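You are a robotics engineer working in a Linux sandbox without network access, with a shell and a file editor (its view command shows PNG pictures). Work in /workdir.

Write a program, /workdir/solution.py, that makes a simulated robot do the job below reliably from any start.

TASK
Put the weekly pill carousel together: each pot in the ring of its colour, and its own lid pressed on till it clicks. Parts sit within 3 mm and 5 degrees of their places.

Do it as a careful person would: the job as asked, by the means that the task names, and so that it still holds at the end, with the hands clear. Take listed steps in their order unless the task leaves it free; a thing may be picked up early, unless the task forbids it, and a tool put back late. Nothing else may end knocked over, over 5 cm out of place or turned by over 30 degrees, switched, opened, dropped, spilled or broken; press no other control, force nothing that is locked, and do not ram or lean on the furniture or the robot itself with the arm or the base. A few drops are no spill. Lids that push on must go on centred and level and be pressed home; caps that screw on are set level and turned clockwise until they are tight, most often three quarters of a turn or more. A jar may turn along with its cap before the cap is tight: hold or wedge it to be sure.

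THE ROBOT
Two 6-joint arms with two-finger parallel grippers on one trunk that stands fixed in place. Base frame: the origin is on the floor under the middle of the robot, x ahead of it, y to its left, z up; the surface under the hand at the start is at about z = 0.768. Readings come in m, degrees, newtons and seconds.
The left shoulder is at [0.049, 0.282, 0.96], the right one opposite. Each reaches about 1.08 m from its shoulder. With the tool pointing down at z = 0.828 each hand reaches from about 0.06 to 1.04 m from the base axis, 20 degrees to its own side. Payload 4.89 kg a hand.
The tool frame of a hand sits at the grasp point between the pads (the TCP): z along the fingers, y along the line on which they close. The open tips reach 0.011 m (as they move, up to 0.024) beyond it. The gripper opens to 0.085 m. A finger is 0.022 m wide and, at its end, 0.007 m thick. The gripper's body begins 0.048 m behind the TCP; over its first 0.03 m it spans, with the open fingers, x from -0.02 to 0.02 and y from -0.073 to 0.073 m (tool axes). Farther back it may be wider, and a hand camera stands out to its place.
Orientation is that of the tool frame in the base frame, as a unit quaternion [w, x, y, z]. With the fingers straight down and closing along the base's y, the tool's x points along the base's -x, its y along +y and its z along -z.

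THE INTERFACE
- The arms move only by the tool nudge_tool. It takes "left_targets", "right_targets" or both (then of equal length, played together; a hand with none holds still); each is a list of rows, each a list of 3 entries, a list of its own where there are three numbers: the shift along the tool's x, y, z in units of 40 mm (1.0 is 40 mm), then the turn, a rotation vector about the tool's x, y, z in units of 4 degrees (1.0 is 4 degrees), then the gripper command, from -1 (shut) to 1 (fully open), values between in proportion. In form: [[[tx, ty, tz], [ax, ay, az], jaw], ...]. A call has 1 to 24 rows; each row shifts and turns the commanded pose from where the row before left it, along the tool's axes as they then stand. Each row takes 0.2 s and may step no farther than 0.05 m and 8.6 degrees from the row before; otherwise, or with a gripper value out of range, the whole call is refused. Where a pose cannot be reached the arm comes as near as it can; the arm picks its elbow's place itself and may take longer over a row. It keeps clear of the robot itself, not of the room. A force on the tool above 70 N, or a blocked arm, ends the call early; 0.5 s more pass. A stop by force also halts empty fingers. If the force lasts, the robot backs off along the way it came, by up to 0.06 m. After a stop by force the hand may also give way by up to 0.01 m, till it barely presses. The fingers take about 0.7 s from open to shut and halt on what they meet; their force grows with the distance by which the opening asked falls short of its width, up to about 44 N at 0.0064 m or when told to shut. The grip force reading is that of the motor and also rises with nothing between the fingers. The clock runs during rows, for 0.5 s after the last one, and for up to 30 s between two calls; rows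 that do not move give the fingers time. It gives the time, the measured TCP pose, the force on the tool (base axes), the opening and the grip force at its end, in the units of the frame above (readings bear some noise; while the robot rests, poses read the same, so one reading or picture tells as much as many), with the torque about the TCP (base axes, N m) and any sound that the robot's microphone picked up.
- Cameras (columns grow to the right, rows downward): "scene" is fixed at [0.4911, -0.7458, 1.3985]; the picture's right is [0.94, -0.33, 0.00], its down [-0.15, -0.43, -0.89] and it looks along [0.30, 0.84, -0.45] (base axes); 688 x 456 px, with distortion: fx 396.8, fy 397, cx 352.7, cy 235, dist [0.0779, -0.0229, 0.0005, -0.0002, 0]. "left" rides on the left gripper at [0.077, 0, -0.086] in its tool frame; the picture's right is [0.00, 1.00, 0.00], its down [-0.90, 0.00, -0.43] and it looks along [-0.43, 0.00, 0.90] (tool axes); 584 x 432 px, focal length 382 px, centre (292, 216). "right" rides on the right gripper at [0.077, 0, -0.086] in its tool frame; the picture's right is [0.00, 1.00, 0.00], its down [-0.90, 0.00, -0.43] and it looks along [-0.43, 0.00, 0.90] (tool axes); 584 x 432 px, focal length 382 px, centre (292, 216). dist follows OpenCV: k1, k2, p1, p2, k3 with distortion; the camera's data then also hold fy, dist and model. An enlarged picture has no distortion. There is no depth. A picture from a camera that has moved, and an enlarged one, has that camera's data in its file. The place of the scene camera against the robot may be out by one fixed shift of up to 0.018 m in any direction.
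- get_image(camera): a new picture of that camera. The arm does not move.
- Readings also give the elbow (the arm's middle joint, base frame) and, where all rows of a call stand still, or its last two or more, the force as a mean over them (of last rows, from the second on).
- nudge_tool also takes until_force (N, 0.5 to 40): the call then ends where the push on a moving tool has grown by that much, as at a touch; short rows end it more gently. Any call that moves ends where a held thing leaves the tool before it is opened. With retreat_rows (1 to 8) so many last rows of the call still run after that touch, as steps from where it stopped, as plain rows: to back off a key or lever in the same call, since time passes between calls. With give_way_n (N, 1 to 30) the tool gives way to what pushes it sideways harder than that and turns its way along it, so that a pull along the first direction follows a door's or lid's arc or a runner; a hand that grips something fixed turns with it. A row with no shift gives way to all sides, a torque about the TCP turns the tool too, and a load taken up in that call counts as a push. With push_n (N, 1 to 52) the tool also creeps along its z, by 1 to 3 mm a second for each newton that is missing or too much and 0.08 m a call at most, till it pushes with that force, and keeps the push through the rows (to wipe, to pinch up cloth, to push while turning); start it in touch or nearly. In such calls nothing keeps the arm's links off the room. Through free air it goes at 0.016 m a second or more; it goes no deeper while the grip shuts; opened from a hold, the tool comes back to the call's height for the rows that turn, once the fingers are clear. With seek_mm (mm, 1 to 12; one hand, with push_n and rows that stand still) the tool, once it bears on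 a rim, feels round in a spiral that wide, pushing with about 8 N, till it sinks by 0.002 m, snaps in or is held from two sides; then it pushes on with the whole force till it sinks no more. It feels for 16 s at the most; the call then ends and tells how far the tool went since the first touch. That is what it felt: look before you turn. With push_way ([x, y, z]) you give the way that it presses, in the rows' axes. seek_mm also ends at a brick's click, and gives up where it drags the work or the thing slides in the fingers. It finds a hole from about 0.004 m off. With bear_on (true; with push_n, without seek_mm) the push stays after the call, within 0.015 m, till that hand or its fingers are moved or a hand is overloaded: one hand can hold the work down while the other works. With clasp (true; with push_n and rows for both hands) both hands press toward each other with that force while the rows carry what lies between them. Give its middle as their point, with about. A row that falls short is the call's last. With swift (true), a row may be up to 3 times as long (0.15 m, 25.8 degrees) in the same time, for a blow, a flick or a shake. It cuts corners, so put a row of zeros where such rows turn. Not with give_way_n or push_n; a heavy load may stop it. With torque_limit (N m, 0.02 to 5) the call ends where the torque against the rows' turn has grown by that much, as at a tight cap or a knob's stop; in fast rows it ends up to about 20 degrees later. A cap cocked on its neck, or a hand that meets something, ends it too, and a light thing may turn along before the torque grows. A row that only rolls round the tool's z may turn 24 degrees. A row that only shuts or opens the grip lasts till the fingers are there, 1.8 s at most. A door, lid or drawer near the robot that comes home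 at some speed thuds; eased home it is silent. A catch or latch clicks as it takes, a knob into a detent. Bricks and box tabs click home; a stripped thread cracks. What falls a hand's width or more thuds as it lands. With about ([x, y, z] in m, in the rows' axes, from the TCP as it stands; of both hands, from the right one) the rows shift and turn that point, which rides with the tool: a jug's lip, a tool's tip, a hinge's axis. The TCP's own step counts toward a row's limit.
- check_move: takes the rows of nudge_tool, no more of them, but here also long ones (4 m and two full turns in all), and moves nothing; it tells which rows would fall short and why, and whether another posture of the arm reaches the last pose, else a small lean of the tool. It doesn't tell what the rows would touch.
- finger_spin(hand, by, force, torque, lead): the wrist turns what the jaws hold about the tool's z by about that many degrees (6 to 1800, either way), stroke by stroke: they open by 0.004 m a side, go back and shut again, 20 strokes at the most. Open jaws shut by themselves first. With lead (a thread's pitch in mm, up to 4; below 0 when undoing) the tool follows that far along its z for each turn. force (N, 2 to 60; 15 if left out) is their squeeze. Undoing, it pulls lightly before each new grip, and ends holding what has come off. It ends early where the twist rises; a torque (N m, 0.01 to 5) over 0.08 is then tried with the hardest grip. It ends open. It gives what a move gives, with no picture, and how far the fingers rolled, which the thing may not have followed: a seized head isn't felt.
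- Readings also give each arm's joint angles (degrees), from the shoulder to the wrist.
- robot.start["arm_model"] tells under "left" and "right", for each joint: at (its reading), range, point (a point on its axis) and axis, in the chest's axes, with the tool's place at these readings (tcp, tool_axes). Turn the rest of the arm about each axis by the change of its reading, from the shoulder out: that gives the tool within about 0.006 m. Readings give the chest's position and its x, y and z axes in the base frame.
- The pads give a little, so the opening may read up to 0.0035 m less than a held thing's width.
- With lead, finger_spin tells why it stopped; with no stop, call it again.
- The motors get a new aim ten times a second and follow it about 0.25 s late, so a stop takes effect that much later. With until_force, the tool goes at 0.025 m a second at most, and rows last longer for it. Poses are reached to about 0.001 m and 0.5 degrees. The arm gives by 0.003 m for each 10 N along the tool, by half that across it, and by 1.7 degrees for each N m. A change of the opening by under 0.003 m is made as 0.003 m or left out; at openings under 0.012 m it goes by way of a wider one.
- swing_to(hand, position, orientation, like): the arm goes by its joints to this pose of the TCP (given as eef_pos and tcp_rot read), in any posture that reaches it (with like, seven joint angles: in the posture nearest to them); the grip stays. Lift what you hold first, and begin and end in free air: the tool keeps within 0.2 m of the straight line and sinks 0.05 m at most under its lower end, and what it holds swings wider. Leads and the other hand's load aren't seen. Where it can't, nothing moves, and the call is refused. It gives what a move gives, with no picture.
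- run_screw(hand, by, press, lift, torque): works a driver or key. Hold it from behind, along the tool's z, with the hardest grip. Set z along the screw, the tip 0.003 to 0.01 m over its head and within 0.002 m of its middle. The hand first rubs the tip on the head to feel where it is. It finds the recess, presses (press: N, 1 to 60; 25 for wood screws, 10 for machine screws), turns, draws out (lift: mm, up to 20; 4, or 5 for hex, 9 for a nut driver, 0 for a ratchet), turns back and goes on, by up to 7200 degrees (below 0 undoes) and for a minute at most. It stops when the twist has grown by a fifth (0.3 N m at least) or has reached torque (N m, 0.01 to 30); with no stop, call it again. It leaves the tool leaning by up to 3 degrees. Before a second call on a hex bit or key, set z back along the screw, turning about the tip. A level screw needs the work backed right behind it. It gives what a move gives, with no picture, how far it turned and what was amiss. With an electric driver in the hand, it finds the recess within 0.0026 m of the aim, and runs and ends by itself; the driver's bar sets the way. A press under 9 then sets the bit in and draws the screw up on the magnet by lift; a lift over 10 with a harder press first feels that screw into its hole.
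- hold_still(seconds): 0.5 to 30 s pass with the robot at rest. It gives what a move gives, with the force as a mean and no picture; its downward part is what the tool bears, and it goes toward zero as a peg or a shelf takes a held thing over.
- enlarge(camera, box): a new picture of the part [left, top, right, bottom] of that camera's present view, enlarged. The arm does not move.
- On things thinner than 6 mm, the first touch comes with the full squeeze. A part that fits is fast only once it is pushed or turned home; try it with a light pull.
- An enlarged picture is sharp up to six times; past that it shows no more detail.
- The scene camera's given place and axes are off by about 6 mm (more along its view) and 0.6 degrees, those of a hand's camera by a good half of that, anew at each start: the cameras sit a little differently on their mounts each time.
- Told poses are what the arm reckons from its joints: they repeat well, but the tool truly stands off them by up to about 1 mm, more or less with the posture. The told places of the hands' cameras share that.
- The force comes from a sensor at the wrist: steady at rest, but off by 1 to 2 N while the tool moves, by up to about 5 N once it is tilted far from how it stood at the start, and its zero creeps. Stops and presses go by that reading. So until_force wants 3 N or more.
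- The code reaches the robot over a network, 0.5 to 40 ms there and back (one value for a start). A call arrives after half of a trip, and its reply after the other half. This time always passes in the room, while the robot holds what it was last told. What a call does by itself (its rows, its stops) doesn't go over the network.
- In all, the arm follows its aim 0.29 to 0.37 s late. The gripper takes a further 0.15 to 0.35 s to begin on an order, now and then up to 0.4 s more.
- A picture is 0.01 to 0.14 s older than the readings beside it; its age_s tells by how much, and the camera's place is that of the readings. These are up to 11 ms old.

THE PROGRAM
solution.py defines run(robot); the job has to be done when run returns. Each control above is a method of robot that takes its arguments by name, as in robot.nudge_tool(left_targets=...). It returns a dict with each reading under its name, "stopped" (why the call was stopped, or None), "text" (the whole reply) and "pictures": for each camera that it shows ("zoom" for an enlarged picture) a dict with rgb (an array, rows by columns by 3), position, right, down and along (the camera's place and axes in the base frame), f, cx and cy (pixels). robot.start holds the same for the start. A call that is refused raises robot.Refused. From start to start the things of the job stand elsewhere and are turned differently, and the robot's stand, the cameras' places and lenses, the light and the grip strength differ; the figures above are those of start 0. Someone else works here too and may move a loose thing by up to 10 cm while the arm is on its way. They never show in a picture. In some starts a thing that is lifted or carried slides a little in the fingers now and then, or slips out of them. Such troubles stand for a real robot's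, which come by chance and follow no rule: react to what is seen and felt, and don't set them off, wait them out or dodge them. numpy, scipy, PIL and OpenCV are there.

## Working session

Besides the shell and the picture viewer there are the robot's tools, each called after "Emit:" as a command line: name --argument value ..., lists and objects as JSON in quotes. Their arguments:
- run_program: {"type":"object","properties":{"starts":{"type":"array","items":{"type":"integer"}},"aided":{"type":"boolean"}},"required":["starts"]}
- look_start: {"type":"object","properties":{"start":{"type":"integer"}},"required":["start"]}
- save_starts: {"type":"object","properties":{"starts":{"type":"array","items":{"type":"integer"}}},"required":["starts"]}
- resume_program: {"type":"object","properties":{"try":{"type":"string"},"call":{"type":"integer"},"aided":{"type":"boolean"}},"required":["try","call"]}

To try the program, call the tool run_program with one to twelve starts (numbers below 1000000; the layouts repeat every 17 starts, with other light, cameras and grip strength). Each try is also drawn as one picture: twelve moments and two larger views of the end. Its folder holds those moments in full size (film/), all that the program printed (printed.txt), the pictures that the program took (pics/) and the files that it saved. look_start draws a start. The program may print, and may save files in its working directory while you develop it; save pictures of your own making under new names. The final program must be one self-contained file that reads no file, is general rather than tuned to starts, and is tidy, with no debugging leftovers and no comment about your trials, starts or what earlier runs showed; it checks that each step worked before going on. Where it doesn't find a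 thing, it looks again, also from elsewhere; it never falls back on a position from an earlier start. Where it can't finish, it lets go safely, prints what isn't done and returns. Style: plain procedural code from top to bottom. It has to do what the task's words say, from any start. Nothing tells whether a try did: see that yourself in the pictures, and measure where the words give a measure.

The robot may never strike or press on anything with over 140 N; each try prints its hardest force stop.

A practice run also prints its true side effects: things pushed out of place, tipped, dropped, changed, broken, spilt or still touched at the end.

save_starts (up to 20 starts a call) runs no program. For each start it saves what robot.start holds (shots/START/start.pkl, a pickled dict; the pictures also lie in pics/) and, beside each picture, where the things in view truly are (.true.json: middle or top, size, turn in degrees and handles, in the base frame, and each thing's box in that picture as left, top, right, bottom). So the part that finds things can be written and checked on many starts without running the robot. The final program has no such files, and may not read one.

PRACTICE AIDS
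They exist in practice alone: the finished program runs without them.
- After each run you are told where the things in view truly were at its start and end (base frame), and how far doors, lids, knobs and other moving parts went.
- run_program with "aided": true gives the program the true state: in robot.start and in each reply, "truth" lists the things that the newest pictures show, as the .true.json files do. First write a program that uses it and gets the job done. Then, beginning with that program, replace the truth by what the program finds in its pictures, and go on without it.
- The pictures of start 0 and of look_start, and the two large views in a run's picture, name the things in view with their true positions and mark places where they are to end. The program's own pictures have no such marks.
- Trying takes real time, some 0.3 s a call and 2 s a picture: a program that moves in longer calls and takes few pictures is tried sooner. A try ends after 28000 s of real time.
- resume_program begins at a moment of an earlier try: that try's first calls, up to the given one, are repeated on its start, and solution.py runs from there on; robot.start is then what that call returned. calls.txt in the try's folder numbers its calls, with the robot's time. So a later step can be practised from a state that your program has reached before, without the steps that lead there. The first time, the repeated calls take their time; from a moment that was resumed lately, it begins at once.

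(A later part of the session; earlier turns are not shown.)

```bash
cd /workdir && sed -n 850,1256p solution.py
```

```text
    points = positions[:, None] + hand_points(width) @ rotations.transpose(0, 2, 1)
    things = [p for p in all_but(goal["kind"], goal["colour"]) if norm(p["at"] - goal["at"]) < 0.16]
    for thing in things + [disc()]:
        margin, gap = 0.002 if thing["colour"] == goal["colour"] else 0.005, gap_to(thing, points).min(1)
        cost += (np.maximum(margin - gap, 0) / 0.0016) ** 2 + np.maximum(-gap, 0) / 0.0002

    height = points[..., 2] - world["top"]
    if goal["at"][2] < world["top"] + 0.012 and world["views"]:
        bare = np.any([bare_top(view, points) for view in world["views"] + world["overview"]], 0)
        cost += 0.5 * ((height < BOARD_THICKNESS - 0.001) & ~bare).sum(1)
    cost += (np.maximum(0.001 - height.min(1), 0) / 0.001) ** 2

    beyond = beyond_work_area(points, goal["at"]) - np.where(height < 0.06, 0.02, 0.032)
    cost += (np.maximum(beyond, 0).max(1) / 0.008) ** 2
    cost += wrist_intrusion(hand, positions, rotations, goal["at"]) / 0.003
    best = cost.argmin()
    return cost[best], (positions[best], rotations[best])


def free_spot(part):
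    """A bare place on the worktop, in front of the carousel, that both hands reach."""
    spots = hub() * [1, 0, 0] + box_points((-0.28, -0.16), (-0.16, 0.16), (world["top"],) * 2, (7, 17, 1))
    room = np.min([gap_to(p, spots) for p in all_but(part["kind"], part["colour"])], 0)
    around = spots[:, None] + 0.04 * circle(12)
    bare = np.max([bare_top(view, around).mean(1) for view in world["overview"]], 0)
    far = np.linalg.norm(spots - hub() * [1, 0, 1], axis=1)
    return spots[np.argmax(np.minimum(room, 0.11) + 0.2 * bare - 0.15 * far)]


def plan(part, may_pause):
    """Choose hand, hold and goal. The goal is the part's seat or, where it first has to be turned over, fetched
    from a tight place or handed to the other arm, a free spot. A goal's detour stands for the steps left after it."""
    kind, colour = part["kind"], part["colour"]
    radius, height, _ = SHAPES[kind]
    spot, upness = free_spot(part), part["axis"][2]
    goals = [(0, seat(kind, colour))] if upness > 0.7 else []
    if may_pause or upness <= 0.7:
        goals.append((8, solid(kind, colour, spot + height / 2 * UP)))
    if upness < (0.7 if may_pause else -0.5):
        goals += [(30, solid(kind, colour, spot + radius * UP, way * LEFT)) for way in (1, -1)]
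    if upness < -0.5 and may_pause:
        goals.append((52, solid(kind, colour, spot + height / 2 * UP, -UP)))
    best, choice = np.inf, None
    for hand, hold in itertools.product(SIDE, holds_for(kind, colour)):
        slant = angle(np.abs(hold["axis"]), UP)
        taking = best_pose(hand, hold, part, open_width(kind))[0] + (min(slant, 45) / 25) ** 2
        taking += 0.5 * (hand != nearer_hand(part["at"] - hub()))
        for detour, goal in goals:
            if taking + detour < best and (slant < 60 or abs(goal["axis"][2]) < 0.5):
                cost = taking + detour + best_pose(hand, hold, goal, open_width(kind) - 0.003)[0]
                if cost < best:
                    best, choice = cost, (hand, hold, goal, detour == 0)
    if choice is None:
        raise Trouble("it is out of reach")
    return choice


def low_route(hand, start, end):
    """Poses that take the held part to the end pose, or to just over it. Of many curves the one is chosen
    on which the part stays lowest, so that it has not far to fall, and a lid keeps off the well between the pots."""
    hold = world["held"][hand]
    a, b = (position + rotation @ hold["at"] for position, rotation in (start, end))
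    t = np.linspace(0, 1, len(line(start, end, 0.012)) + len(line(start, end, 1)))
    rotations = blend(start[1], end[1], np.clip(2 * t - 0.5, 0, 1))
    bends = np.array(list(itertools.product((0, -0.1, 0.1, -0.25, 0.25, -0.45, 0.45, -0.7, 0.7, -1, 1), repeat=2)))
    aside = bends @ [3 * t * (1 - t) ** 2, 3 * t ** 2 * (1 - t)]
    middles = (a + np.outer(t, b - a) + aside[..., None] * np.cross(UP, b - a)) * [1, 1, 0]
    steps = np.linalg.norm(np.diff(middles, axis=1, prepend=middles[:, :1]), axis=2)
    positions = (middles - rotations @ hold["at"]) * [1, 1, 0]

    body = np.vstack([hand_points(opening(hand)), rim_points(hold)]) @ rotations.transpose(0, 2, 1)
    under = ground(positions[:, :, None] + body, all_but(hold["kind"], hold["colour"]) + [disc()])
    least = (under + CLEARANCE[hold["kind"]] - body[..., 2]).max(2)
    least += wrist_intrusion(hand, positions + least[..., None] * UP, rotations, hub())
    least[:, [0, -1]] = np.maximum(least[:, [0, -1]], [start[0][2], end[0][2]])
    along = steps.cumsum(1)
    positions[..., 2] = (least[:, None] - np.abs(along[:, None] - along[..., None])).max(2)

    cost = 1 + (positions[..., 2] + body[..., 2].min(1) - world["top"]) / 0.007
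    cost += np.maximum(beyond_work_area(middles, hub()) + 0.02, 0) / 0.004
    cost += np.maximum(0.004 - slack(hand, positions, rotations), 0) / 0.0002
    cost += 30 * (hold["kind"] == "lid") * (np.linalg.norm(middles - hub() * [1, 1, 0], axis=2) < 0.05)
    return list(zip(positions[(cost * steps).sum(1).argmin()], rotations))


# ---------------------------------------------------------------- handling

def way_out(rotation):
    """The direction nearest to straight up in which open fingers slide off a part."""
    return unit(UP - rotation[:, 1] * rotation[2, 1])


def check_grip(hand, kind):
    if abs(opening(hand) - 2 * SHAPES[kind][0]) > 0.004:
        raise Trouble("it is not in the fingers")


def see_hold(hand, view):
    """Measure how the part sits in the fingers now. Of poses that match alike, the one nearest to the last wins."""
    position, rotation = view["pose"]
    hold = world["held"][hand]
    last = carried(hold, rotation, position)
    fits = [fit_part([view], last, shift=0.004, tilt=0.2, reach=20)]
    if fits[0][1] < 0.7:
        fits.append(fit_part([view], last, shift=0.0003, tilt=0.01, twist=0.01, reach=4))
        for x, z, slant in itertools.product((-0.007, 0, 0.007), (-0.007, 0, 0.007), (-25, 0, 25)):
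            guess = solid(hold["kind"], hold["colour"], hold["at"] + [x, 0, z], turn(LEFT, slant) @ hold["axis"])
            fits.append(fit_part([view], carried(guess, rotation, position), shift=0.004, reach=20))
    part, match = max(fits, key=lambda f: f[1] - norm(f[0]["at"] - last["at"]) / 0.04 - offsets(f[0], last)[2] / 200)
    if match < 0.35:
        raise Trouble("it cannot be made out in the fingers")
    world["held"][hand] = carried(part, rotation.T, -position @ rotation)


def has_slid(hand, view):
    """Whether the held part has left the place in the fingers where it was measured last."""
    position, rotation = view["pose"]
    part = carried(world["held"][hand], rotation, position)
    _, _, distance, found = match_edges(view, [part], all_but(part["kind"], part["colour"]), 6)
    return np.sum(found & (np.abs(distance) < 2.4)) < 0.6 * len(found)


def reach_round(hand, hold, part):
    """Hover over the part, look once more, and feel down till the open fingers stand round it."""
    kind, key = part["kind"], (part["kind"], part["colour"])
    width = world["jaw"][hand] = open_width(kind)
    position, rotation = best_pose(hand, hold, part, width)[1]
    try:
        travel(hand, (position + 0.045 * UP, rotation))
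        view = look(hand)
        joint = fit_part(world["views"] + [view], part, reach=6)[0]
        part, match = fit_part([view], joint, shift=0.0005, tilt=0.01, twist=0.01, reach=6)
        if match < 0.45 or norm(part["at"] - joint["at"]) > 0.003:
            raise Trouble("it is not to be seen where it was")
        world["loose"][key] = part
        refresh([view])
        pose = best_pose(hand, hold, part, width, near=rotation)[1]
        if pose is None:
            raise Trouble("it is out of reach")
        position, rotation = pose
        start = position + (0.022 if kind == "pot" else 0.016) * way_out(rotation)
        hover = start * [1, 1, 0] + (position[2] + 0.045) * UP, rotation
        hop(hand, hover, HIGH_PASS if abs(yaw_of(rotation) - yaw_of(measured(hand)[1])) > 20 else 0)
        if feel_to(hand, start, rotation, 0.004) or feel_to(hand, position, rotation, 0.002):
            here = measured(hand)[0]
            if norm(here - position) > (0.005 if kind == "pot" else 0.0025):
                raise Trouble("a finger met something on the way down")
            move(hand, (here + 0.001 * UP, rotation))
    except Trouble:
        world["blocked"].append((position, rotation))
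        raise


def take(hand, hold, part):
    """Grip a part, lift it, and see how it is held."""
    kind, key = part["kind"], (part["kind"], part["colour"])
    reach_round(hand, hold, part)
    position, rotation = world["aim"][hand]
    world["last seen"][key] = world["loose"].pop(key)["at"]
    world["held"][hand] = hold
    set_jaw(hand, 0)
    check_grip(hand, kind)
    move(hand, (position + 0.018 * UP, rotation), step=0.008)
    see_hold(hand, look(hand))


def carry(hand, pose):
    move(hand, *[raised(hand, waypoint, 0) for waypoint in low_route(hand, world["aim"][hand], pose)], step=0.02)
    check_grip(hand, world["held"][hand]["kind"])


def placing_pose(hand, goal, near=None):
    cost, pose = best_pose(hand, world["held"][hand], goal, open_width(goal["kind"]) - 0.003, near)
    if cost > 80:
        raise Trouble("it cannot be put there as it is held")
    return pose


def let_go(hand):
    """Open the fingers a little and draw them off the part."""
    hold = world["held"].pop(hand)
    position, rotation = measured(hand)
    part = carried(hold, rotation, position)
    world["last seen"][part["kind"], part["colour"]] = part["at"]
    set_jaw(hand, max(opening(hand) + 0.005, open_width(hold["kind"]) - 0.003))
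    move(hand, (position + 0.025 * way_out(rotation), rotation), step=0.008)
    return part


def set_down(hand, goal):
    """Put the held part on the worktop, to take it anew."""
    position, rotation = placing_pose(hand, goal)
    carry(hand, (position, rotation))
    see_hold(hand, look(hand))
    position, rotation = placing_pose(hand, goal, rotation)
    carry(hand, (position, rotation))
    feel_to(hand, position - 0.006 * UP, rotation, 0.001)
    world["loose"][goal["kind"], goal["colour"]] = let_go(hand)


def see_seat(hand, view):
    """Measure the held part's seat. Gives the part as it is to sit there, or None."""
    position, rotation = view["pose"]
    held = carried(world["held"][hand], rotation, position)
    kind, colour = held["kind"], held["colour"]
    if not track_carousel(view, [held]):
        return None
    goal = seat(kind, colour)
    under = world["rings"][NAMES.index(colour)] if kind == "pot" else seat("pot", colour)
    (exact,), match = fit([view], [under], all_but(under["kind"], colour) + [held],
                          shift=np.array([1, 1, 0.1]) * 0.001, tilt=0.001, reach=6)
    return carried(goal, np.eye(3), exact["at"] - under["at"]) if match > 0.5 else goal


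def look_from_aside(hand, kind, colour):
    """Measure the held part and its seat from where neither hides the other; seek the carousel if it has gone."""
    goal = seat(kind, colour)
    yaw = yaw_of(placing_pose(hand, goal)[1])
    carry(hand, raised(hand, view_pose(hand, goal["at"], 0.18 if kind == "pot" else 0.155, yaw, off_axis=15), LOW_PASS))
    view = look(hand)
    see_hold(hand, view)
    seen = see_seat(hand, view)
    if seen is None:
        carry(hand, view_pose(hand, hub(), 0.32, off_axis=15))
        seen = see_seat(hand, look(hand))
    return seen or goal


def insert(hand, kind, colour):
    """Bring the held part over its seat, lower it till it rests there, and let go.
    Part and seat are measured by one camera from close by, so that its errors cancel."""
    for attempt in range(5):
        goal = seat(kind, colour)
        if attempt or norm(measured(hand)[0] - goal["at"]) < 0.08:
            goal = look_from_aside(hand, kind, colour)
        position, rotation = placing_pose(hand, goal)
        carry(hand, (position, rotation))
        view = look(hand)
        seen = see_seat(hand, view)
        if seen is None or norm(seen["at"] - goal["at"]) > 0.005 or (attempt < 3 and has_slid(hand, view)):
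            continue
        position, up = position + seen["at"] - goal["at"], goal["axis"]
        move(hand, (position + (world["aim"][hand][0] - position) @ up * up, rotation))
        if not feel_to(hand, position + ENTRY[kind] * up, rotation, 0.002):
            feel_to(hand, position - 0.005 * up, rotation, 0.001)
        check_grip(hand, kind)
        if (measured(hand)[0] - position) @ up < 0.004:
            let_go(hand)
            return
    raise Trouble("it does not go into its seat")


def sits_home(views, kind, colour):
    """Whether the views show the part centred and level on its seat."""
    goal = seat(kind, colour)
    part, match = fit_part(views, goal, shift=0.003, tilt=0.06, reach=10)
    aside, above, tilt = offsets(part, goal)
    return match > 0.5 and aside < 0.0028 and abs(above) < 0.0035 and tilt < 5


def press(hand, colour):
    """Press a lid in its middle with the shut finger tips, harder and harder, till it clicks."""
    goal = seat("lid", colour)
    tips = [solid("lid", colour, [0, -0.0065 * np.sign(lean), tip_z(0)], turn(AHEAD, lean) @ -UP)
            for lean in range(-35, 36, 5)]
    top = carried(goal, np.eye(3), 0.006 * goal["axis"])
    pose = min((best_pose(hand, tip, top, 0, measured(hand)[1]) for tip in tips), key=lambda t: t[0])[1]
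    if pose is None:
        raise Trouble("it is out of reach for pressing")
    (position, rotation), up = pose, goal["axis"]
    set_jaw(hand, 0)
    hop(hand, (position + 0.007 * up, rotation), LOW_PASS)
    unloaded = force(hand)
    if not feel_to(hand, position - 0.008 * up, rotation, 0.0015):
        raise Trouble("the fingers did not meet it")
    touch = aim = world["aim"][hand][0]
    for _ in range(20):
        load = force(hand) - unloaded
        push = load @ up
        if world["clicked"] or push > HARDEST_PRESS or (touch - measured(hand)[0]) @ up > 0.008:
            break
        aim = aim - 0.003 * up + 0.0002 * (load - push * up)
        if play(hand, line(world["aim"][hand], (aim, rotation), 0.002)):
            break
    play(hand, line(world["aim"][hand], (touch, rotation), 0.005))
    move(hand, (touch + 0.02 * up, rotation))
    if not world["clicked"]:
        raise Trouble("it did not click")


def recover():
    """After trouble: put down what is still held, note where a lost part fell, and lift the hands."""
    for hand in SIDE:
        if hand in world["held"]:
            hold = world["held"][hand]
            set_jaw(hand, 0)
            if opening(hand) > 0.006:
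                rotation = measured(hand)[1]
                points = np.vstack([rim_points(hold), hand_points(opening(hand))]) @ rotation.T
                position = free_spot(hold) - (rotation @ hold["at"]) * [1, 1, 0] - points[:, 2].min() * UP
                if abs(opening(hand) - 2 * SHAPES[hold["kind"]][0]) < 0.004:
                    hop(hand, (position + 0.04 * UP, rotation), LOW_PASS)
                    feel_to(hand, position - 0.015 * UP, rotation, 0.002)
            part = let_go(hand)
            world["last seen"][part["kind"], part["colour"]] = part["at"] * [1, 1, 0] + (world["top"] + 0.02) * UP
        if hand not in world["parked"]:
            move(hand, raised(hand, world["aim"][hand], LOW_PASS))
    world["shaken"] = False


def assemble(kind, colour):
    """Get one part home, trying anew from a fresh look whenever a step fails."""
    key, pauses, presses = (kind, colour), 0, 0
    world["blocked"], world["clicked"] = [], key in world["pressed"]
    for _ in range(14):
        try:
            if world["shaken"]:
                recover()
            part = locate(kind, colour)
            if part is None:
                print(f"{colour} {kind}: it was not found")
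                return
            hand = nearer_hand(part["at"])
            if presses > 1 or norm(part["at"] - seat(*key)["at"]) > 0.004 or not sits_home(world["views"], *key):
                hand, hold, goal, final = plan(part, may_pause=pauses == 0)
                take(hand, hold, part)
                world["clicked"], presses = False, 0
                if not final:
                    set_down(hand, goal)
                    pauses += 1
                    continue
                insert(hand, kind, colour)
            world["loose"].pop(key, None)
            world["last seen"][key] = seat(*key)["at"]
            travel(hand, view_pose(hand, seat(*key)["at"], 0.165, yaw_of(measured(hand)[1]), off_axis=28), LOW_PASS)
            view = look(hand)
            if not (track_carousel(view, [seat(*key)]) and sits_home([view], *key)):
                raise Trouble("it does not sit right")
            if kind == "lid":
                presses += 1
                press(hand, colour)
                world["pressed"].add(key)
            world["home"].append(key)
            return
        except (Trouble, world["robot"].Refused) as trouble:
            print(f"{colour} {kind}: {trouble}")
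            world["shaken"], pauses = True, 0


def review():
    """Look the carousel over from two sides, and strike from the list what is not home after all."""
    hand, views = nearer_hand(hub()), []
    world["jaw"][hand] = FULL_OPEN
    for yaw in (40, -40):
        travel(hand, view_pose(hand, hub() + 0.02 * UP, 0.22, yaw, lean=10))
        views.append(look(hand))
        track_carousel(views[-1])
    for kind, colour in list(world["home"]):
        covered = kind == "pot" and ("lid", colour) in world["home"] and sits_home(views, "lid", colour)
        if not covered and not sits_home(views, kind, colour):
            print(f"{colour} {kind}: it is not home after all")
            world["last seen"][kind, colour] = seat(kind, colour)["at"]
            world["home"].remove((kind, colour))


def withdraw(rest):
    """Put down whatever is still held, and take both hands back to where they began."""
    for _ in range(3):
        try:
            recover()
            for hand in SIDE:
                park(hand)
            for hand in SIDE:
                move(hand, rest[hand])
            return
        except (Trouble, world["robot"].Refused) as trouble:
            print(f"On the way back: {trouble}")


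def run(robot):
    world.clear()
    world.update({
        "robot": robot, "start": robot.start, "reading": robot.start, "top": ROUGH_TOP_Z,
        "jaw": dict.fromkeys(SIDE, FULL_OPEN), "mount": dict.fromkeys(SIDE, np.zeros(6)), "gains": {},
        "parked": set(), "views": [], "work area": [], "held": {}, "loose": {}, "last seen": {}, "home": [],
        "pressed": set(), "clicked": False, "shaken": False,
    })
    rest = {hand: measured(hand) for hand in SIDE}
    world["aim"] = dict(rest)
    try:
        get_ready()
        for kind in ("pot", "lid"):
            for _ in range(2):
                home = world["home"]
                todo = [c for c in ORDER if (kind, c) not in home and (kind == "pot" or ("pot", c) in home)]
                for colour in todo:
                    assemble(kind, colour)
                if world["shaken"]:
                    recover()
                if todo:
                    review()
    except (Trouble, robot.Refused) as trouble:
        print(f"Stopped: {trouble}")
    withdraw(rest)
    missing = [f"{colour} {kind}" for kind in ("pot", "lid") for colour in ORDER if (kind, colour) not in world["home"]]
    print("Not done: " + ", ".join(missing) if missing else "Every pot is in its ring and every lid has clicked on.")
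```

```bash
cd /workdir && python3 -c "
import cv2,glob,numpy as np
fs=sorted(glob.glob('runs/016_start210/pics/*.png'))[:48]
ims=[]
for f in fs:
    im=cv2.resize(cv2.imread(f),(240,178)); cv2.putText(im,f.split('/')[-1][:-4],(3,14),0,0.5,(0,255,255),1); ims.append(im)
cv2.imwrite('tmp/m210.png',np.vstack([np.hstack(ims[i:i+8]) for i in range(0,48,8)]))
"
```

```text
(no output)
```

View /workdir/tmp/m210.png

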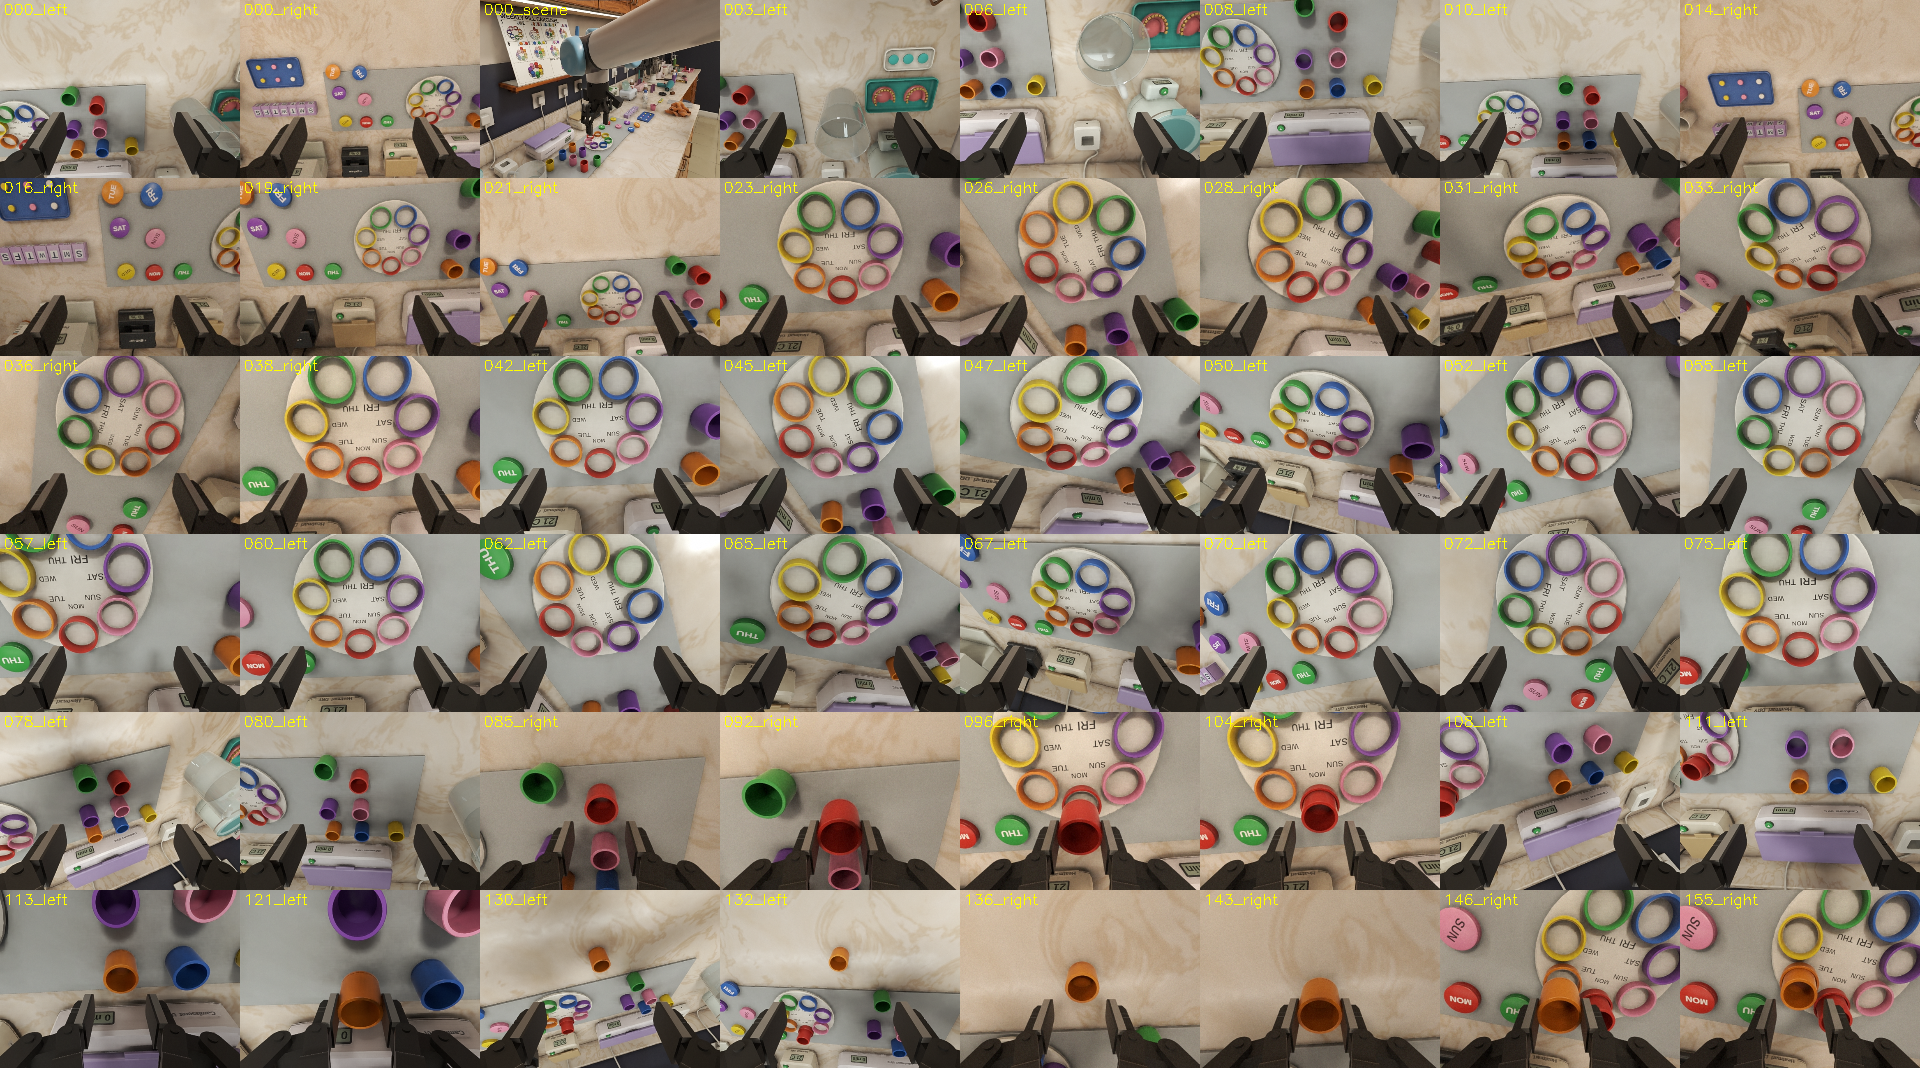

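Emit:
run_program --starts '[213,214,215,216,217,218,219,220]'

```text
start 213: the program ran to its end; ended at 713 s after 437 calls; force stops 0; side effects: none; picture: runs/017_start213/film.png
truly, at the start (base frame, m): pill carousel base middle [0.769, 0.034, 0.776], turned -87.0 degrees; red pill pot middle [0.687, 0.24, 0.784], turned -87.0 degrees; orange pill pot middle [0.785, 0.188, 0.784], turned -167.0 degrees; yellow pill pot middle [0.822, 0.32, 0.784], turned -41.0 degrees; green pill pot middle [0.605, 0.176, 0.778], turned 39.0 degrees; blue pill pot middle [0.827, 0.248, 0.784], turned -87.0 degrees; purple pill pot middle [0.719, 0.183, 0.784], turned -84.0 degrees; pink pill pot middle [0.757, 0.244, 0.784], turned -87.0 degrees; red pot lid middle [0.88, -0.238, 0.771], turned -149.0 degrees; orange pot lid middle [0.707, -0.11, 0.771], turned -87.0 degrees; yellow pot lid middle [0.874, -0.168, 0.771], turned 100.0 degrees; green pot lid middle [0.757, -0.234, 0.771], turned -85.0 degrees; blue pot lid middle [0.632, -0.2, 0.765], turned -106.0 degrees; purple pot lid middle [0.689, -0.273, 0.771], turned 118.0 degrees; pink pot lid middle [0.777, -0.106, 0.771], turned -87.0 degrees; tablet middle [0.68, -0.397, 0.766], turned 3.0 degrees
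truly, at the end (base frame, m): pill carousel base middle [0.769, 0.034, 0.776], turned -87.0 degrees; red pill pot middle [0.826, 0.037, 0.792], turned -84.0 degrees; orange pill pot middle [0.808, -0.009, 0.792], turned -152.0 degrees; yellow pill pot middle [0.759, -0.023, 0.792], turned -90.0 degrees; green pill pot middle [0.718, 0.006, 0.792], turned 40.0 degrees; blue pill pot middle [0.716, 0.056, 0.792], turned -126.0 degrees; purple pill pot middle [0.753, 0.09, 0.792], turned -80.0 degrees; pink pill pot middle [0.802, 0.081, 0.792], turned -97.0 degrees; red pot lid middle [0.826, 0.037, 0.808], turned -177.0 degrees; orange pot lid middle [0.808, -0.009, 0.808], turned -59.0 degrees; yellow pot lid middle [0.759, -0.023, 0.808], turned 98.0 degrees; green pot lid middle [0.718, 0.005, 0.808], turned -81.0 degrees; blue pot lid middle [0.716, 0.056, 0.808], turned -57.0 degrees; purple pot lid middle [0.753, 0.09, 0.808], turned -158.0 degrees; pink pot lid middle [0.802, 0.081, 0.808], turned -117.0 degrees; tablet middle [0.68, -0.397, 0.766], turned 3.0 degrees
truly, parts that move: ultraviolet sanitiser start button slides from 0 (shut) to 3 (open) mm: -0 at the start, -0 to -0 on the way, -0 at the end; sunday lid turns from 0 (shut) to 115 (open) degrees: -0 at the start, -0 to -0 on the way, -0 at the end; hearing aid dryer start button slides from 0 (shut) to 3 (open) mm: -0 at the start, -0 to -0 on the way, -0 at the end; battery charger lid turns from 0 (shut) to 105 (open) degrees: -0 at the start, -0 to -0 on the way, -0 at the end
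Every pot is in its ring and every lid has clicked on.

start 214: the program ran to its end; ended at 723 s after 444 calls; force stops 0; side effects: none; picture: runs/017_start214/film.png
truly, at the start (base frame, m): pill carousel base middle [0.74, 0.04, 0.78], turned -90.0 degrees; red pill pot middle [0.669, 0.249, 0.788], turned -90.0 degrees; orange pill pot middle [0.809, 0.18, 0.788], turned -90.0 degrees; yellow pill pot middle [0.817, 0.378, 0.786], turned 86.0 degrees; green pill pot middle [0.611, 0.176, 0.785], turned -25.0 degrees; blue pill pot middle [0.809, 0.25, 0.788], turned -90.0 degrees; purple pill pot middle [0.745, 0.208, 0.788], turned -85.0 degrees; pink pill pot middle [0.858, 0.309, 0.786], turned -83.0 degrees; red pot lid middle [0.807, -0.128, 0.775], turned -41.0 degrees; orange pot lid middle [0.64, -0.256, 0.775], turned -179.0 degrees; yellow pot lid middle [0.696, -0.269, 0.775], turned 3.0 degrees; green pot lid middle [0.765, -0.283, 0.775], turned 78.0 degrees; blue pot lid middle [0.621, -0.179, 0.773], turned -23.0 degrees; purple pot lid middle [0.832, -0.256, 0.775], turned -179.0 degrees; pink pot lid middle [0.74, -0.1, 0.775], turned -90.0 degrees; water jug middle [0.761, 0.485, 0.832], turned 20.0 degrees
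truly, at the end (base frame, m): pill carousel base middle [0.74, 0.04, 0.78], turned -90.0 degrees; red pill pot middle [0.798, 0.041, 0.796], turned -92.0 degrees; orange pill pot middle [0.777, -0.005, 0.796], turned -76.0 degrees; yellow pill pot middle [0.728, -0.016, 0.796], turned 18.0 degrees; green pill pot middle [0.689, 0.015, 0.796], turned -23.0 degrees; blue pill pot middle [0.688, 0.065, 0.796], turned -58.0 degrees; purple pill pot middle [0.727, 0.096, 0.796], turned -87.0 degrees; pink pill pot middle [0.776, 0.085, 0.796], turned -109.0 degrees; red pot lid middle [0.798, 0.041, 0.813], turned 30.0 degrees; orange pot lid middle [0.777, -0.005, 0.813], turned -101.0 degrees; yellow pot lid middle [0.728, -0.016, 0.813], turned 65.0 degrees; green pot lid middle [0.689, 0.015, 0.813], turned 122.0 degrees; blue pot lid middle [0.688, 0.065, 0.813], turned 28.0 degrees; purple pot lid middle [0.727, 0.096, 0.813], turned -142.0 degrees; pink pot lid middle [0.776, 0.085, 0.813], turned -111.0 degrees; water jug middle [0.761, 0.485, 0.832], turned 20.0 degrees
truly, parts that move: ultraviolet sanitiser start button slides from 0 (shut) to 3 (open) mm: -0 at the start, -0 to -0 on the way, -0 at the end; tablet dispenser dose button slides from 0 (shut) to 3 (open) mm: -0 at the start, -0 to -0 on the way, -0 at the end; sunday lid turns from 0 (shut) to 115 (open) degrees: -0 at the start, -0 to -0 on the way, -0 at the end; hearing aid dryer start button slides from 0 (shut) to 3 (open) mm: -0 at the start, -0 to -0 on the way, -0 at the end; top tablet drawer slides from 0 (shut) to 380 (open) mm: 0 at the start, 0 to 0 on the way, 0 at the end; ultraviolet sanitiser lid turns from 0 (shut) to 105 (open) degrees: -0 at the start, -0 to -0 on the way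, -0 at the end
Every pot is in its ring and every lid has clicked on.

start 215: the program ran to its end; ended at 725 s after 440 calls; force stops 0; side effects: none; picture: runs/017_start215/film.png
truly, at the start (base frame, m): pill carousel base middle [0.782, 0.002, 0.779], turned -87.0 degrees; red pill pot middle [0.7, 0.208, 0.787], turned -87.0 degrees; orange pill pot middle [0.844, 0.146, 0.787], turned -87.0 degrees; yellow pill pot middle [0.805, 0.329, 0.787], turned 95.0 degrees; green pill pot middle [0.621, 0.104, 0.781], turned -32.0 degrees; blue pill pot middle [0.876, 0.274, 0.787], turned -34.0 degrees; purple pill pot middle [0.614, 0.192, 0.781], turned 57.0 degrees; pink pill pot middle [0.77, 0.212, 0.787], turned -87.0 degrees; red pot lid middle [0.864, -0.204, 0.774], turned -87.0 degrees; orange pot lid middle [0.667, -0.202, 0.771], turned 126.0 degrees; yellow pot lid middle [0.745, -0.222, 0.774], turned 27.0 degrees; green pot lid middle [0.86, -0.134, 0.774], turned -87.0 degrees; blue pot lid middle [0.898, -0.28, 0.774], turned 165.0 degrees; purple pot lid middle [0.78, -0.29, 0.774], turned 41.0 degrees; pink pot lid middle [0.707, -0.308, 0.774], turned 56.0 degrees; water jug middle [0.777, 0.446, 0.83], turned 23.0 degrees
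truly, at the end (base frame, m): pill carousel base middle [0.78, 0.002, 0.779], turned -87.0 degrees; red pill pot middle [0.838, 0.006, 0.795], turned -82.0 degrees; orange pill pot middle [0.819, -0.041, 0.795], turned -54.0 degrees; yellow pill pot middle [0.771, -0.055, 0.795], turned 28.0 degrees; green pill pot middle [0.73, -0.026, 0.795], turned -25.0 degrees; blue pill pot middle [0.727, 0.025, 0.795], turned -21.0 degrees; purple pill pot middle [0.765, 0.058, 0.795], turned 53.0 degrees; pink pill pot middle [0.814, 0.05, 0.795], turned -96.0 degrees; red pot lid middle [0.838, 0.006, 0.812], turned -153.0 degrees; orange pot lid middle [0.819, -0.041, 0.812], turned 150.0 degrees; yellow pot lid middle [0.771, -0.055, 0.812], turned 33.0 degrees; green pot lid middle [0.73, -0.026, 0.812], turned -124.0 degrees; blue pot lid middle [0.727, 0.025, 0.812], turned -102.0 degrees; purple pot lid middle [0.765, 0.058, 0.812], turned 106.0 degrees; pink pot lid middle [0.814, 0.05, 0.812], turned 122.0 degrees; water jug middle [0.777, 0.446, 0.83], turned 23.0 degrees
truly, parts that move: ultraviolet sanitiser start button slides from 0 (shut) to 3 (open) mm: -0 at the start, -0 to -0 on the way, -0 at the end; sunday lid turns from 0 (shut) to 115 (open) degrees: -0 at the start, -0 to -0 on the way, -0 at the end; ultraviolet sanitiser lid turns from 0 (shut) to 105 (open) degrees: -0 at the start, -0 to -0 on the way, -0 at the end; top tablet drawer slides from 0 (shut) to 380 (open) mm: 0 at the start, 0 to 0 on the way, 0 at the end; hearing aid dryer start button slides from 0 (shut) to 3 (open) mm: -0 at the start, -0 to -0 on the way, -0 at the end; battery charger lid turns from 0 (shut) to 105 (open) degrees: -0 at the start, -0 to -0 on the way,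 -0 at the end
Every pot is in its ring and every lid has clicked on.

start 216: the program ran to its end; ended at 720 s after 437 calls; force stops 0; side effects: none; picture: runs/017_start216/film.png
truly, at the start (base frame, m): pill carousel base middle [0.855, -0.031, 0.783], turned -84.0 degrees; red pill pot middle [0.764, 0.171, 0.791], turned -84.0 degrees; orange pill pot middle [0.91, 0.116, 0.791], turned -84.0 degrees; yellow pill pot middle [0.87, 0.312, 0.789], turned -82.0 degrees; green pill pot middle [0.747, 0.11, 0.791], turned 162.0 degrees; blue pill pot middle [0.903, 0.185, 0.791], turned -84.0 degrees; purple pill pot middle [0.84, 0.109, 0.791], turned -84.0 degrees; pink pill pot middle [0.833, 0.178, 0.791], turned -84.0 degrees; red pot lid middle [0.846, -0.321, 0.779], turned -6.0 degrees; orange pot lid middle [0.799, -0.177, 0.779], turned -84.0 degrees; yellow pot lid middle [0.913, -0.275, 0.779], turned 23.0 degrees; green pot lid middle [0.967, -0.192, 0.779], turned 122.0 degrees; blue pot lid middle [0.993, -0.388, 0.773], turned -150.0 degrees; purple pot lid middle [0.79, -0.247, 0.779], turned 141.0 degrees; pink pot lid middle [0.869, -0.17, 0.779], turned -84.0 degrees; water jug middle [0.829, 0.412, 0.835], turned 26.0 degrees
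truly, at the end (base frame, m): pill carousel base middle [0.855, -0.03, 0.783], turned -84.0 degrees; red pill pot middle [0.912, -0.024, 0.799], turned -76.0 degrees; orange pill pot middle [0.895, -0.072, 0.799], turned -149.0 degrees; yellow pill pot middle [0.848, -0.087, 0.799], turned -146.0 degrees; green pill pot middle [0.806, -0.06, 0.799], turned 163.0 degrees; blue pill pot middle [0.8, -0.01, 0.799], turned -139.0 degrees; purple pill pot middle [0.837, 0.025, 0.799], turned -83.0 degrees; pink pill pot middle [0.887, 0.019, 0.799], turned -89.0 degrees; red pot lid middle [0.912, -0.024, 0.816], turned 74.0 degrees; orange pot lid middle [0.895, -0.072, 0.816], turned -58.0 degrees; yellow pot lid middle [0.848, -0.087, 0.816], turned 26.0 degrees; green pot lid middle [0.806, -0.06, 0.816], turned 86.0 degrees; blue pot lid middle [0.8, -0.01, 0.816], turned -53.0 degrees; purple pot lid middle [0.837, 0.025, 0.816], turned 146.0 degrees; pink pot lid middle [0.887, 0.019, 0.816], turned -107.0 degrees; water jug middle [0.829, 0.412, 0.835], turned 26.0 degrees
truly, parts that move: ultraviolet sanitiser start button slides from 0 (shut) to 3 (open) mm: -0 at the start, -0 to -0 on the way, -0 at the end; sunday lid turns from 0 (shut) to 115 (open) degrees: -0 at the start, -0 to -0 on the way, -0 at the end; hearing aid dryer start button slides from 0 (shut) to 3 (open) mm: -0 at the start, -0 to -0 on the way, -0 at the end
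Every pot is in its ring and every lid has clicked on.

start 217: the program ran to its end; ended at 743 s after 442 calls; force stops 0; side effects: none; picture: runs/017_start217/film.png
truly, at the start (base frame, m): pill carousel base middle [0.727, 0.02, 0.782], turned -84.0 degrees; red pill pot middle [0.635, 0.221, 0.79], turned -84.0 degrees; orange pill pot middle [0.781, 0.166, 0.79], turned -84.0 degrees; yellow pill pot middle [0.745, 0.324, 0.79], turned 61.0 degrees; green pill pot middle [0.564, 0.11, 0.784], turned 109.0 degrees; blue pill pot middle [0.774, 0.236, 0.79], turned -84.0 degrees; purple pill pot middle [0.712, 0.159, 0.79], turned -84.0 degrees; pink pill pot middle [0.816, 0.342, 0.787], turned -70.0 degrees; red pot lid middle [0.854, -0.176, 0.777], turned -142.0 degrees; orange pot lid middle [0.721, -0.15, 0.777], turned -66.0 degrees; yellow pot lid middle [0.861, -0.25, 0.777], turned 139.0 degrees; green pot lid middle [0.812, -0.112, 0.777], turned -84.0 degrees; blue pot lid middle [0.675, -0.254, 0.777], turned -137.0 degrees; purple pot lid middle [0.763, -0.272, 0.777], turned -10.0 degrees; pink pot lid middle [0.595, -0.2, 0.771], turned 156.0 degrees; sunday lid middle [0.794, -0.361, 0.789], turned to -0.0 degrees (shut 0.0, open 115.0)
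truly, at the end (base frame, m): pill carousel base middle [0.727, 0.02, 0.782], turned -84.0 degrees; red pill pot middle [0.785, 0.026, 0.798], turned -88.0 degrees; orange pill pot middle [0.768, -0.022, 0.798], turned -65.0 degrees; yellow pill pot middle [0.721, -0.037, 0.798], turned 8.0 degrees; green pill pot middle [0.678, -0.011, 0.798], turned 114.0 degrees; blue pill pot middle [0.673, 0.039, 0.798], turned -111.0 degrees; purple pill pot middle [0.708, 0.075, 0.798], turned -83.0 degrees; pink pill pot middle [0.758, 0.069, 0.798], turned -118.0 degrees; red pot lid middle [0.785, 0.026, 0.814], turned 153.0 degrees; orange pot lid middle [0.768, -0.022, 0.814], turned -35.0 degrees; yellow pot lid middle [0.721, -0.037, 0.814], turned 176.0 degrees; green pot lid middle [0.678, -0.011, 0.814], turned -123.0 degrees; blue pot lid middle [0.673, 0.039, 0.814], turned -20.0 degrees; purple pot lid middle [0.708, 0.075, 0.814], turned 75.0 degrees; pink pot lid middle [0.758, 0.069, 0.814], turned 138.0 degrees; sunday lid middle [0.794, -0.361, 0.789], turned to -0.0 degrees (shut 0.0, open 115.0)
truly, parts that move: sunday lid turns from 0 (shut) to 115 (open) degrees: -0 at the start, -0 to -0 on the way, -0 at the end; ultraviolet sanitiser start button slides from 0 (shut) to 3 (open) mm: -0 at the start, -0 to -0 on the way, -0 at the end; hearing aid dryer start button slides from 0 (shut) to 3 (open) mm: -0 at the start, -0 to -0 on the way, -0 at the end; battery charger lid turns from 0 (shut) to 105 (open) degrees: -0 at the start, -0 to -0 on the way, -0 at the end
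orange pot: it is not to be seen where it was
Every pot is in its ring and every lid has clicked on.

start 218: the program ran to its end; ended at 683 s after 433 calls; force stops 0; side effects: none; picture: runs/017_start218/film.png
truly, at the start (base frame, m): pill carousel base middle [0.776, -0.061, 0.79], turned -87.0 degrees; red pill pot middle [0.694, 0.144, 0.798], turned -87.0 degrees; orange pill pot middle [0.838, 0.083, 0.798], turned -87.0 degrees; yellow pill pot middle [0.854, 0.226, 0.798], turned -70.0 degrees; green pill pot middle [0.698, 0.075, 0.798], turned -87.0 degrees; blue pill pot middle [0.88, 0.162, 0.796], turned -134.0 degrees; purple pill pot middle [0.768, 0.079, 0.798], turned -87.0 degrees; pink pill pot middle [0.764, 0.149, 0.798], turned -87.0 degrees; red pot lid middle [0.848, -0.24, 0.785], turned 12.0 degrees; orange pot lid middle [0.714, -0.205, 0.785], turned -87.0 degrees; yellow pot lid middle [0.732, -0.276, 0.785], turned -6.0 degrees; green pot lid middle [0.875, -0.345, 0.785], turned -98.0 degrees; blue pot lid middle [0.637, -0.263, 0.779], turned -44.0 degrees; purple pot lid middle [0.776, -0.351, 0.785], turned 99.0 degrees; pink pot lid middle [0.784, -0.201, 0.785], turned -87.0 degrees; water jug middle [0.769, 0.382, 0.841], turned 23.0 degrees
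truly, at the end (base frame, m): pill carousel base middle [0.777, -0.06, 0.79], turned -87.0 degrees; red pill pot middle [0.834, -0.058, 0.806], turned -86.0 degrees; orange pill pot middle [0.815, -0.104, 0.806], turned -153.0 degrees; yellow pill pot middle [0.768, -0.117, 0.806], turned -128.0 degrees; green pill pot middle [0.725, -0.089, 0.806], turned -86.0 degrees; blue pill pot middle [0.723, -0.038, 0.806], turned 177.0 degrees; purple pill pot middle [0.761, -0.005, 0.806], turned -92.0 degrees; pink pill pot middle [0.81, -0.013, 0.806], turned -93.0 degrees; red pot lid middle [0.834, -0.058, 0.823], turned -52.0 degrees; orange pot lid middle [0.815, -0.104, 0.823], turned -59.0 degrees; yellow pot lid middle [0.768, -0.117, 0.823], turned -2.0 degrees; green pot lid middle [0.725, -0.089, 0.823], turned -86.0 degrees; blue pot lid middle [0.723, -0.038, 0.823], turned 6.0 degrees; purple pot lid middle [0.761, -0.005, 0.823], turned -175.0 degrees; pink pot lid middle [0.81, -0.013, 0.823], turned -111.0 degrees; water jug middle [0.769, 0.382, 0.841], turned 23.0 degrees
truly, parts that move: ultraviolet sanitiser start button slides from 0 (shut) to 3 (open) mm: -0 at the start, -0 to -0 on the way, -0 at the end; ultraviolet sanitiser lid turns from 0 (shut) to 105 (open) degrees: -0 at the start, -0 to -0 on the way, -0 at the end; hearing aid dryer start button slides from 0 (shut) to 3 (open) mm: -0 at the start, -0 to -0 on the way, -0 at the end; sunday lid turns from 0 (shut) to 115 (open) degrees: -0 at the start, -0 to -0 on the way, -0 at the end
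Every pot is in its ring and every lid has clicked on.

start 219: the program ran to its end; ended at 833 s after 497 calls; force stops 0; side effects: none; picture: runs/017_start219/film.png
truly, at the start (base frame, m): pill carousel base middle [0.71, -0.181, 0.781], turned -96.0 degrees; red pill pot middle [0.663, 0.035, 0.789], turned -96.0 degrees; orange pill pot middle [0.795, -0.05, 0.789], turned -96.0 degrees; yellow pill pot middle [0.802, 0.086, 0.789], turned 173.0 degrees; green pill pot middle [0.605, -0.014, 0.787], turned 172.0 degrees; blue pill pot middle [0.803, 0.02, 0.789], turned -96.0 degrees; purple pill pot middle [0.725, -0.042, 0.789], turned -96.0 degrees; pink pill pot middle [0.733, 0.028, 0.789], turned -96.0 degrees; red pot lid middle [0.639, -0.53, 0.77], turned -13.0 degrees; orange pot lid middle [0.625, -0.312, 0.776], turned -96.0 degrees; yellow pot lid middle [0.622, -0.453, 0.776], turned -138.0 degrees; green pot lid middle [0.7, -0.367, 0.776], turned -104.0 degrees; blue pot lid middle [0.617, -0.382, 0.776], turned -96.0 degrees; purple pot lid middle [0.708, -0.512, 0.776], turned 82.0 degrees; pink pot lid middle [0.536, -0.389, 0.77], turned -103.0 degrees; tablet middle [0.551, -0.591, 0.772], turned -6.0 degrees
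truly, at the end (base frame, m): pill carousel base middle [0.71, -0.181, 0.781], turned -97.0 degrees; red pill pot middle [0.768, -0.187, 0.797], turned -95.0 degrees; orange pill pot middle [0.741, -0.231, 0.797], turned -92.0 degrees; yellow pill pot middle [0.691, -0.235, 0.797], turned 174.0 degrees; green pill pot middle [0.656, -0.2, 0.797], turned 176.0 degrees; blue pill pot middle [0.662, -0.15, 0.797], turned -68.0 degrees; purple pill pot middle [0.705, -0.124, 0.797], turned -95.0 degrees; pink pill pot middle [0.752, -0.141, 0.797], turned -115.0 degrees; red pot lid middle [0.768, -0.187, 0.814], turned 130.0 degrees; orange pot lid middle [0.741, -0.231, 0.814], turned -79.0 degrees; yellow pot lid middle [0.691, -0.235, 0.814], turned -138.0 degrees; green pot lid middle [0.656, -0.2, 0.814], turned -154.0 degrees; blue pot lid middle [0.662, -0.15, 0.814], turned -54.0 degrees; purple pot lid middle [0.705, -0.124, 0.814], turned 131.0 degrees; pink pot lid middle [0.752, -0.141, 0.814], turned -131.0 degrees; tablet middle [0.551, -0.591, 0.772], turned -6.0 degrees
truly, parts that move: hearing aid dryer start button slides from 0 (shut) to 3 (open) mm: -0 at the start, -0 to -0 on the way, -0 at the end; ultraviolet sanitiser start button slides from 0 (shut) to 3 (open) mm: -0 at the start, -0 to -0 on the way, -0 at the end; ultrasonic denture bath lid turns from 0 (shut) to 105 (open) degrees: -0 at the start, -0 to -0 on the way, -0 at the end; ultraviolet sanitiser lid turns from 0 (shut) to 105 (open) degrees: -0 at the start, -0 to -0 on the way, -0 at the end; tablet dispenser dose button slides from 0 (shut) to 3 (open) mm: -0 at the start, -0 to -0 on the way, -0 at the end; sunday lid turns from 0 (shut) to 115 (open) degrees: -0 at the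 start, -0 to -0 on the way, -0 at the end
red lid: it is not to be seen where it was
Every pot is in its ring and every lid has clicked on.

start 220: the program ran to its end; ended at 749 s after 450 calls; force stops 0; side effects: none; picture: runs/017_start220/film.png
truly, at the start (base frame, m): pill carousel base middle [0.887, -0.063, 0.773], turned -95.0 degrees; red pill pot middle [1.031, 0.213, 0.778], turned -162.0 degrees; orange pill pot middle [0.968, 0.07, 0.781], turned -95.0 degrees; yellow pill pot middle [0.945, 0.213, 0.781], turned -95.0 degrees; green pill pot middle [0.689, 0.133, 0.775], turned -47.0 degrees; blue pill pot middle [0.974, 0.14, 0.781], turned -95.0 degrees; purple pill pot middle [0.898, 0.076, 0.781], turned -95.0 degrees; pink pill pot middle [0.904, 0.146, 0.781], turned -95.0 degrees; red pot lid middle [0.961, -0.292, 0.768], turned -72.0 degrees; orange pot lid middle [0.715, -0.256, 0.762], turned -20.0 degrees; yellow pot lid middle [0.934, -0.391, 0.768], turned -9.0 degrees; green pot lid middle [0.827, -0.389, 0.768], turned -13.0 degrees; blue pot lid middle [0.87, -0.225, 0.768], turned -18.0 degrees; purple pot lid middle [0.759, -0.36, 0.768], turned 12.0 degrees; pink pot lid middle [0.944, -0.218, 0.768], turned 1.0 degrees; tablet middle [0.739, -0.478, 0.763], turned -5.0 degrees
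truly, at the end (base frame, m): pill carousel base middle [0.885, -0.063, 0.773], turned -95.0 degrees; red pill pot middle [0.943, -0.067, 0.789], turned 168.0 degrees; orange pill pot middle [0.918, -0.111, 0.789], turned -115.0 degrees; yellow pill pot middle [0.867, -0.118, 0.789], turned 166.0 degrees; green pill pot middle [0.831, -0.084, 0.789], turned -65.0 degrees; blue pill pot middle [0.835, -0.033, 0.789], turned -58.0 degrees; purple pill pot middle [0.877, -0.005, 0.789], turned -100.0 degrees; pink pill pot middle [0.925, -0.02, 0.789], turned -120.0 degrees; red pot lid middle [0.943, -0.067, 0.806], turned 4.0 degrees; orange pot lid middle [0.918, -0.111, 0.806], turned -5.0 degrees; yellow pot lid middle [0.867, -0.118, 0.806], turned 48.0 degrees; green pot lid middle [0.831, -0.084, 0.806], turned 30.0 degrees; blue pot lid middle [0.835, -0.033, 0.806], turned 23.0 degrees; purple pot lid middle [0.877, -0.005, 0.806], turned 57.0 degrees; pink pot lid middle [0.925, -0.02, 0.806], turned -36.0 degrees; tablet middle [0.739, -0.478, 0.763], turned -5.0 degrees
truly, parts that move: sunday lid turns from 0 (shut) to 115 (open) degrees: -0 at the start, -0 to -0 on the way, -0 at the end; ultraviolet sanitiser start button slides from 0 (shut) to 3 (open) mm: -0 at the start, -0 to -0 on the way, -0 at the end; ultraviolet sanitiser lid turns from 0 (shut) to 105 (open) degrees: -0 at the start, -0 to -0 on the way, -0 at the end; top tablet drawer slides from 0 (shut) to 380 (open) mm: 0 at the start, 0 to 0 on the way, 0 at the end; hearing aid dryer start button slides from 0 (shut) to 3 (open) mm: -0 at the start, -0 to -0 on the way, -0 at the end
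Every pot is in its ring and every lid has clicked on.
```

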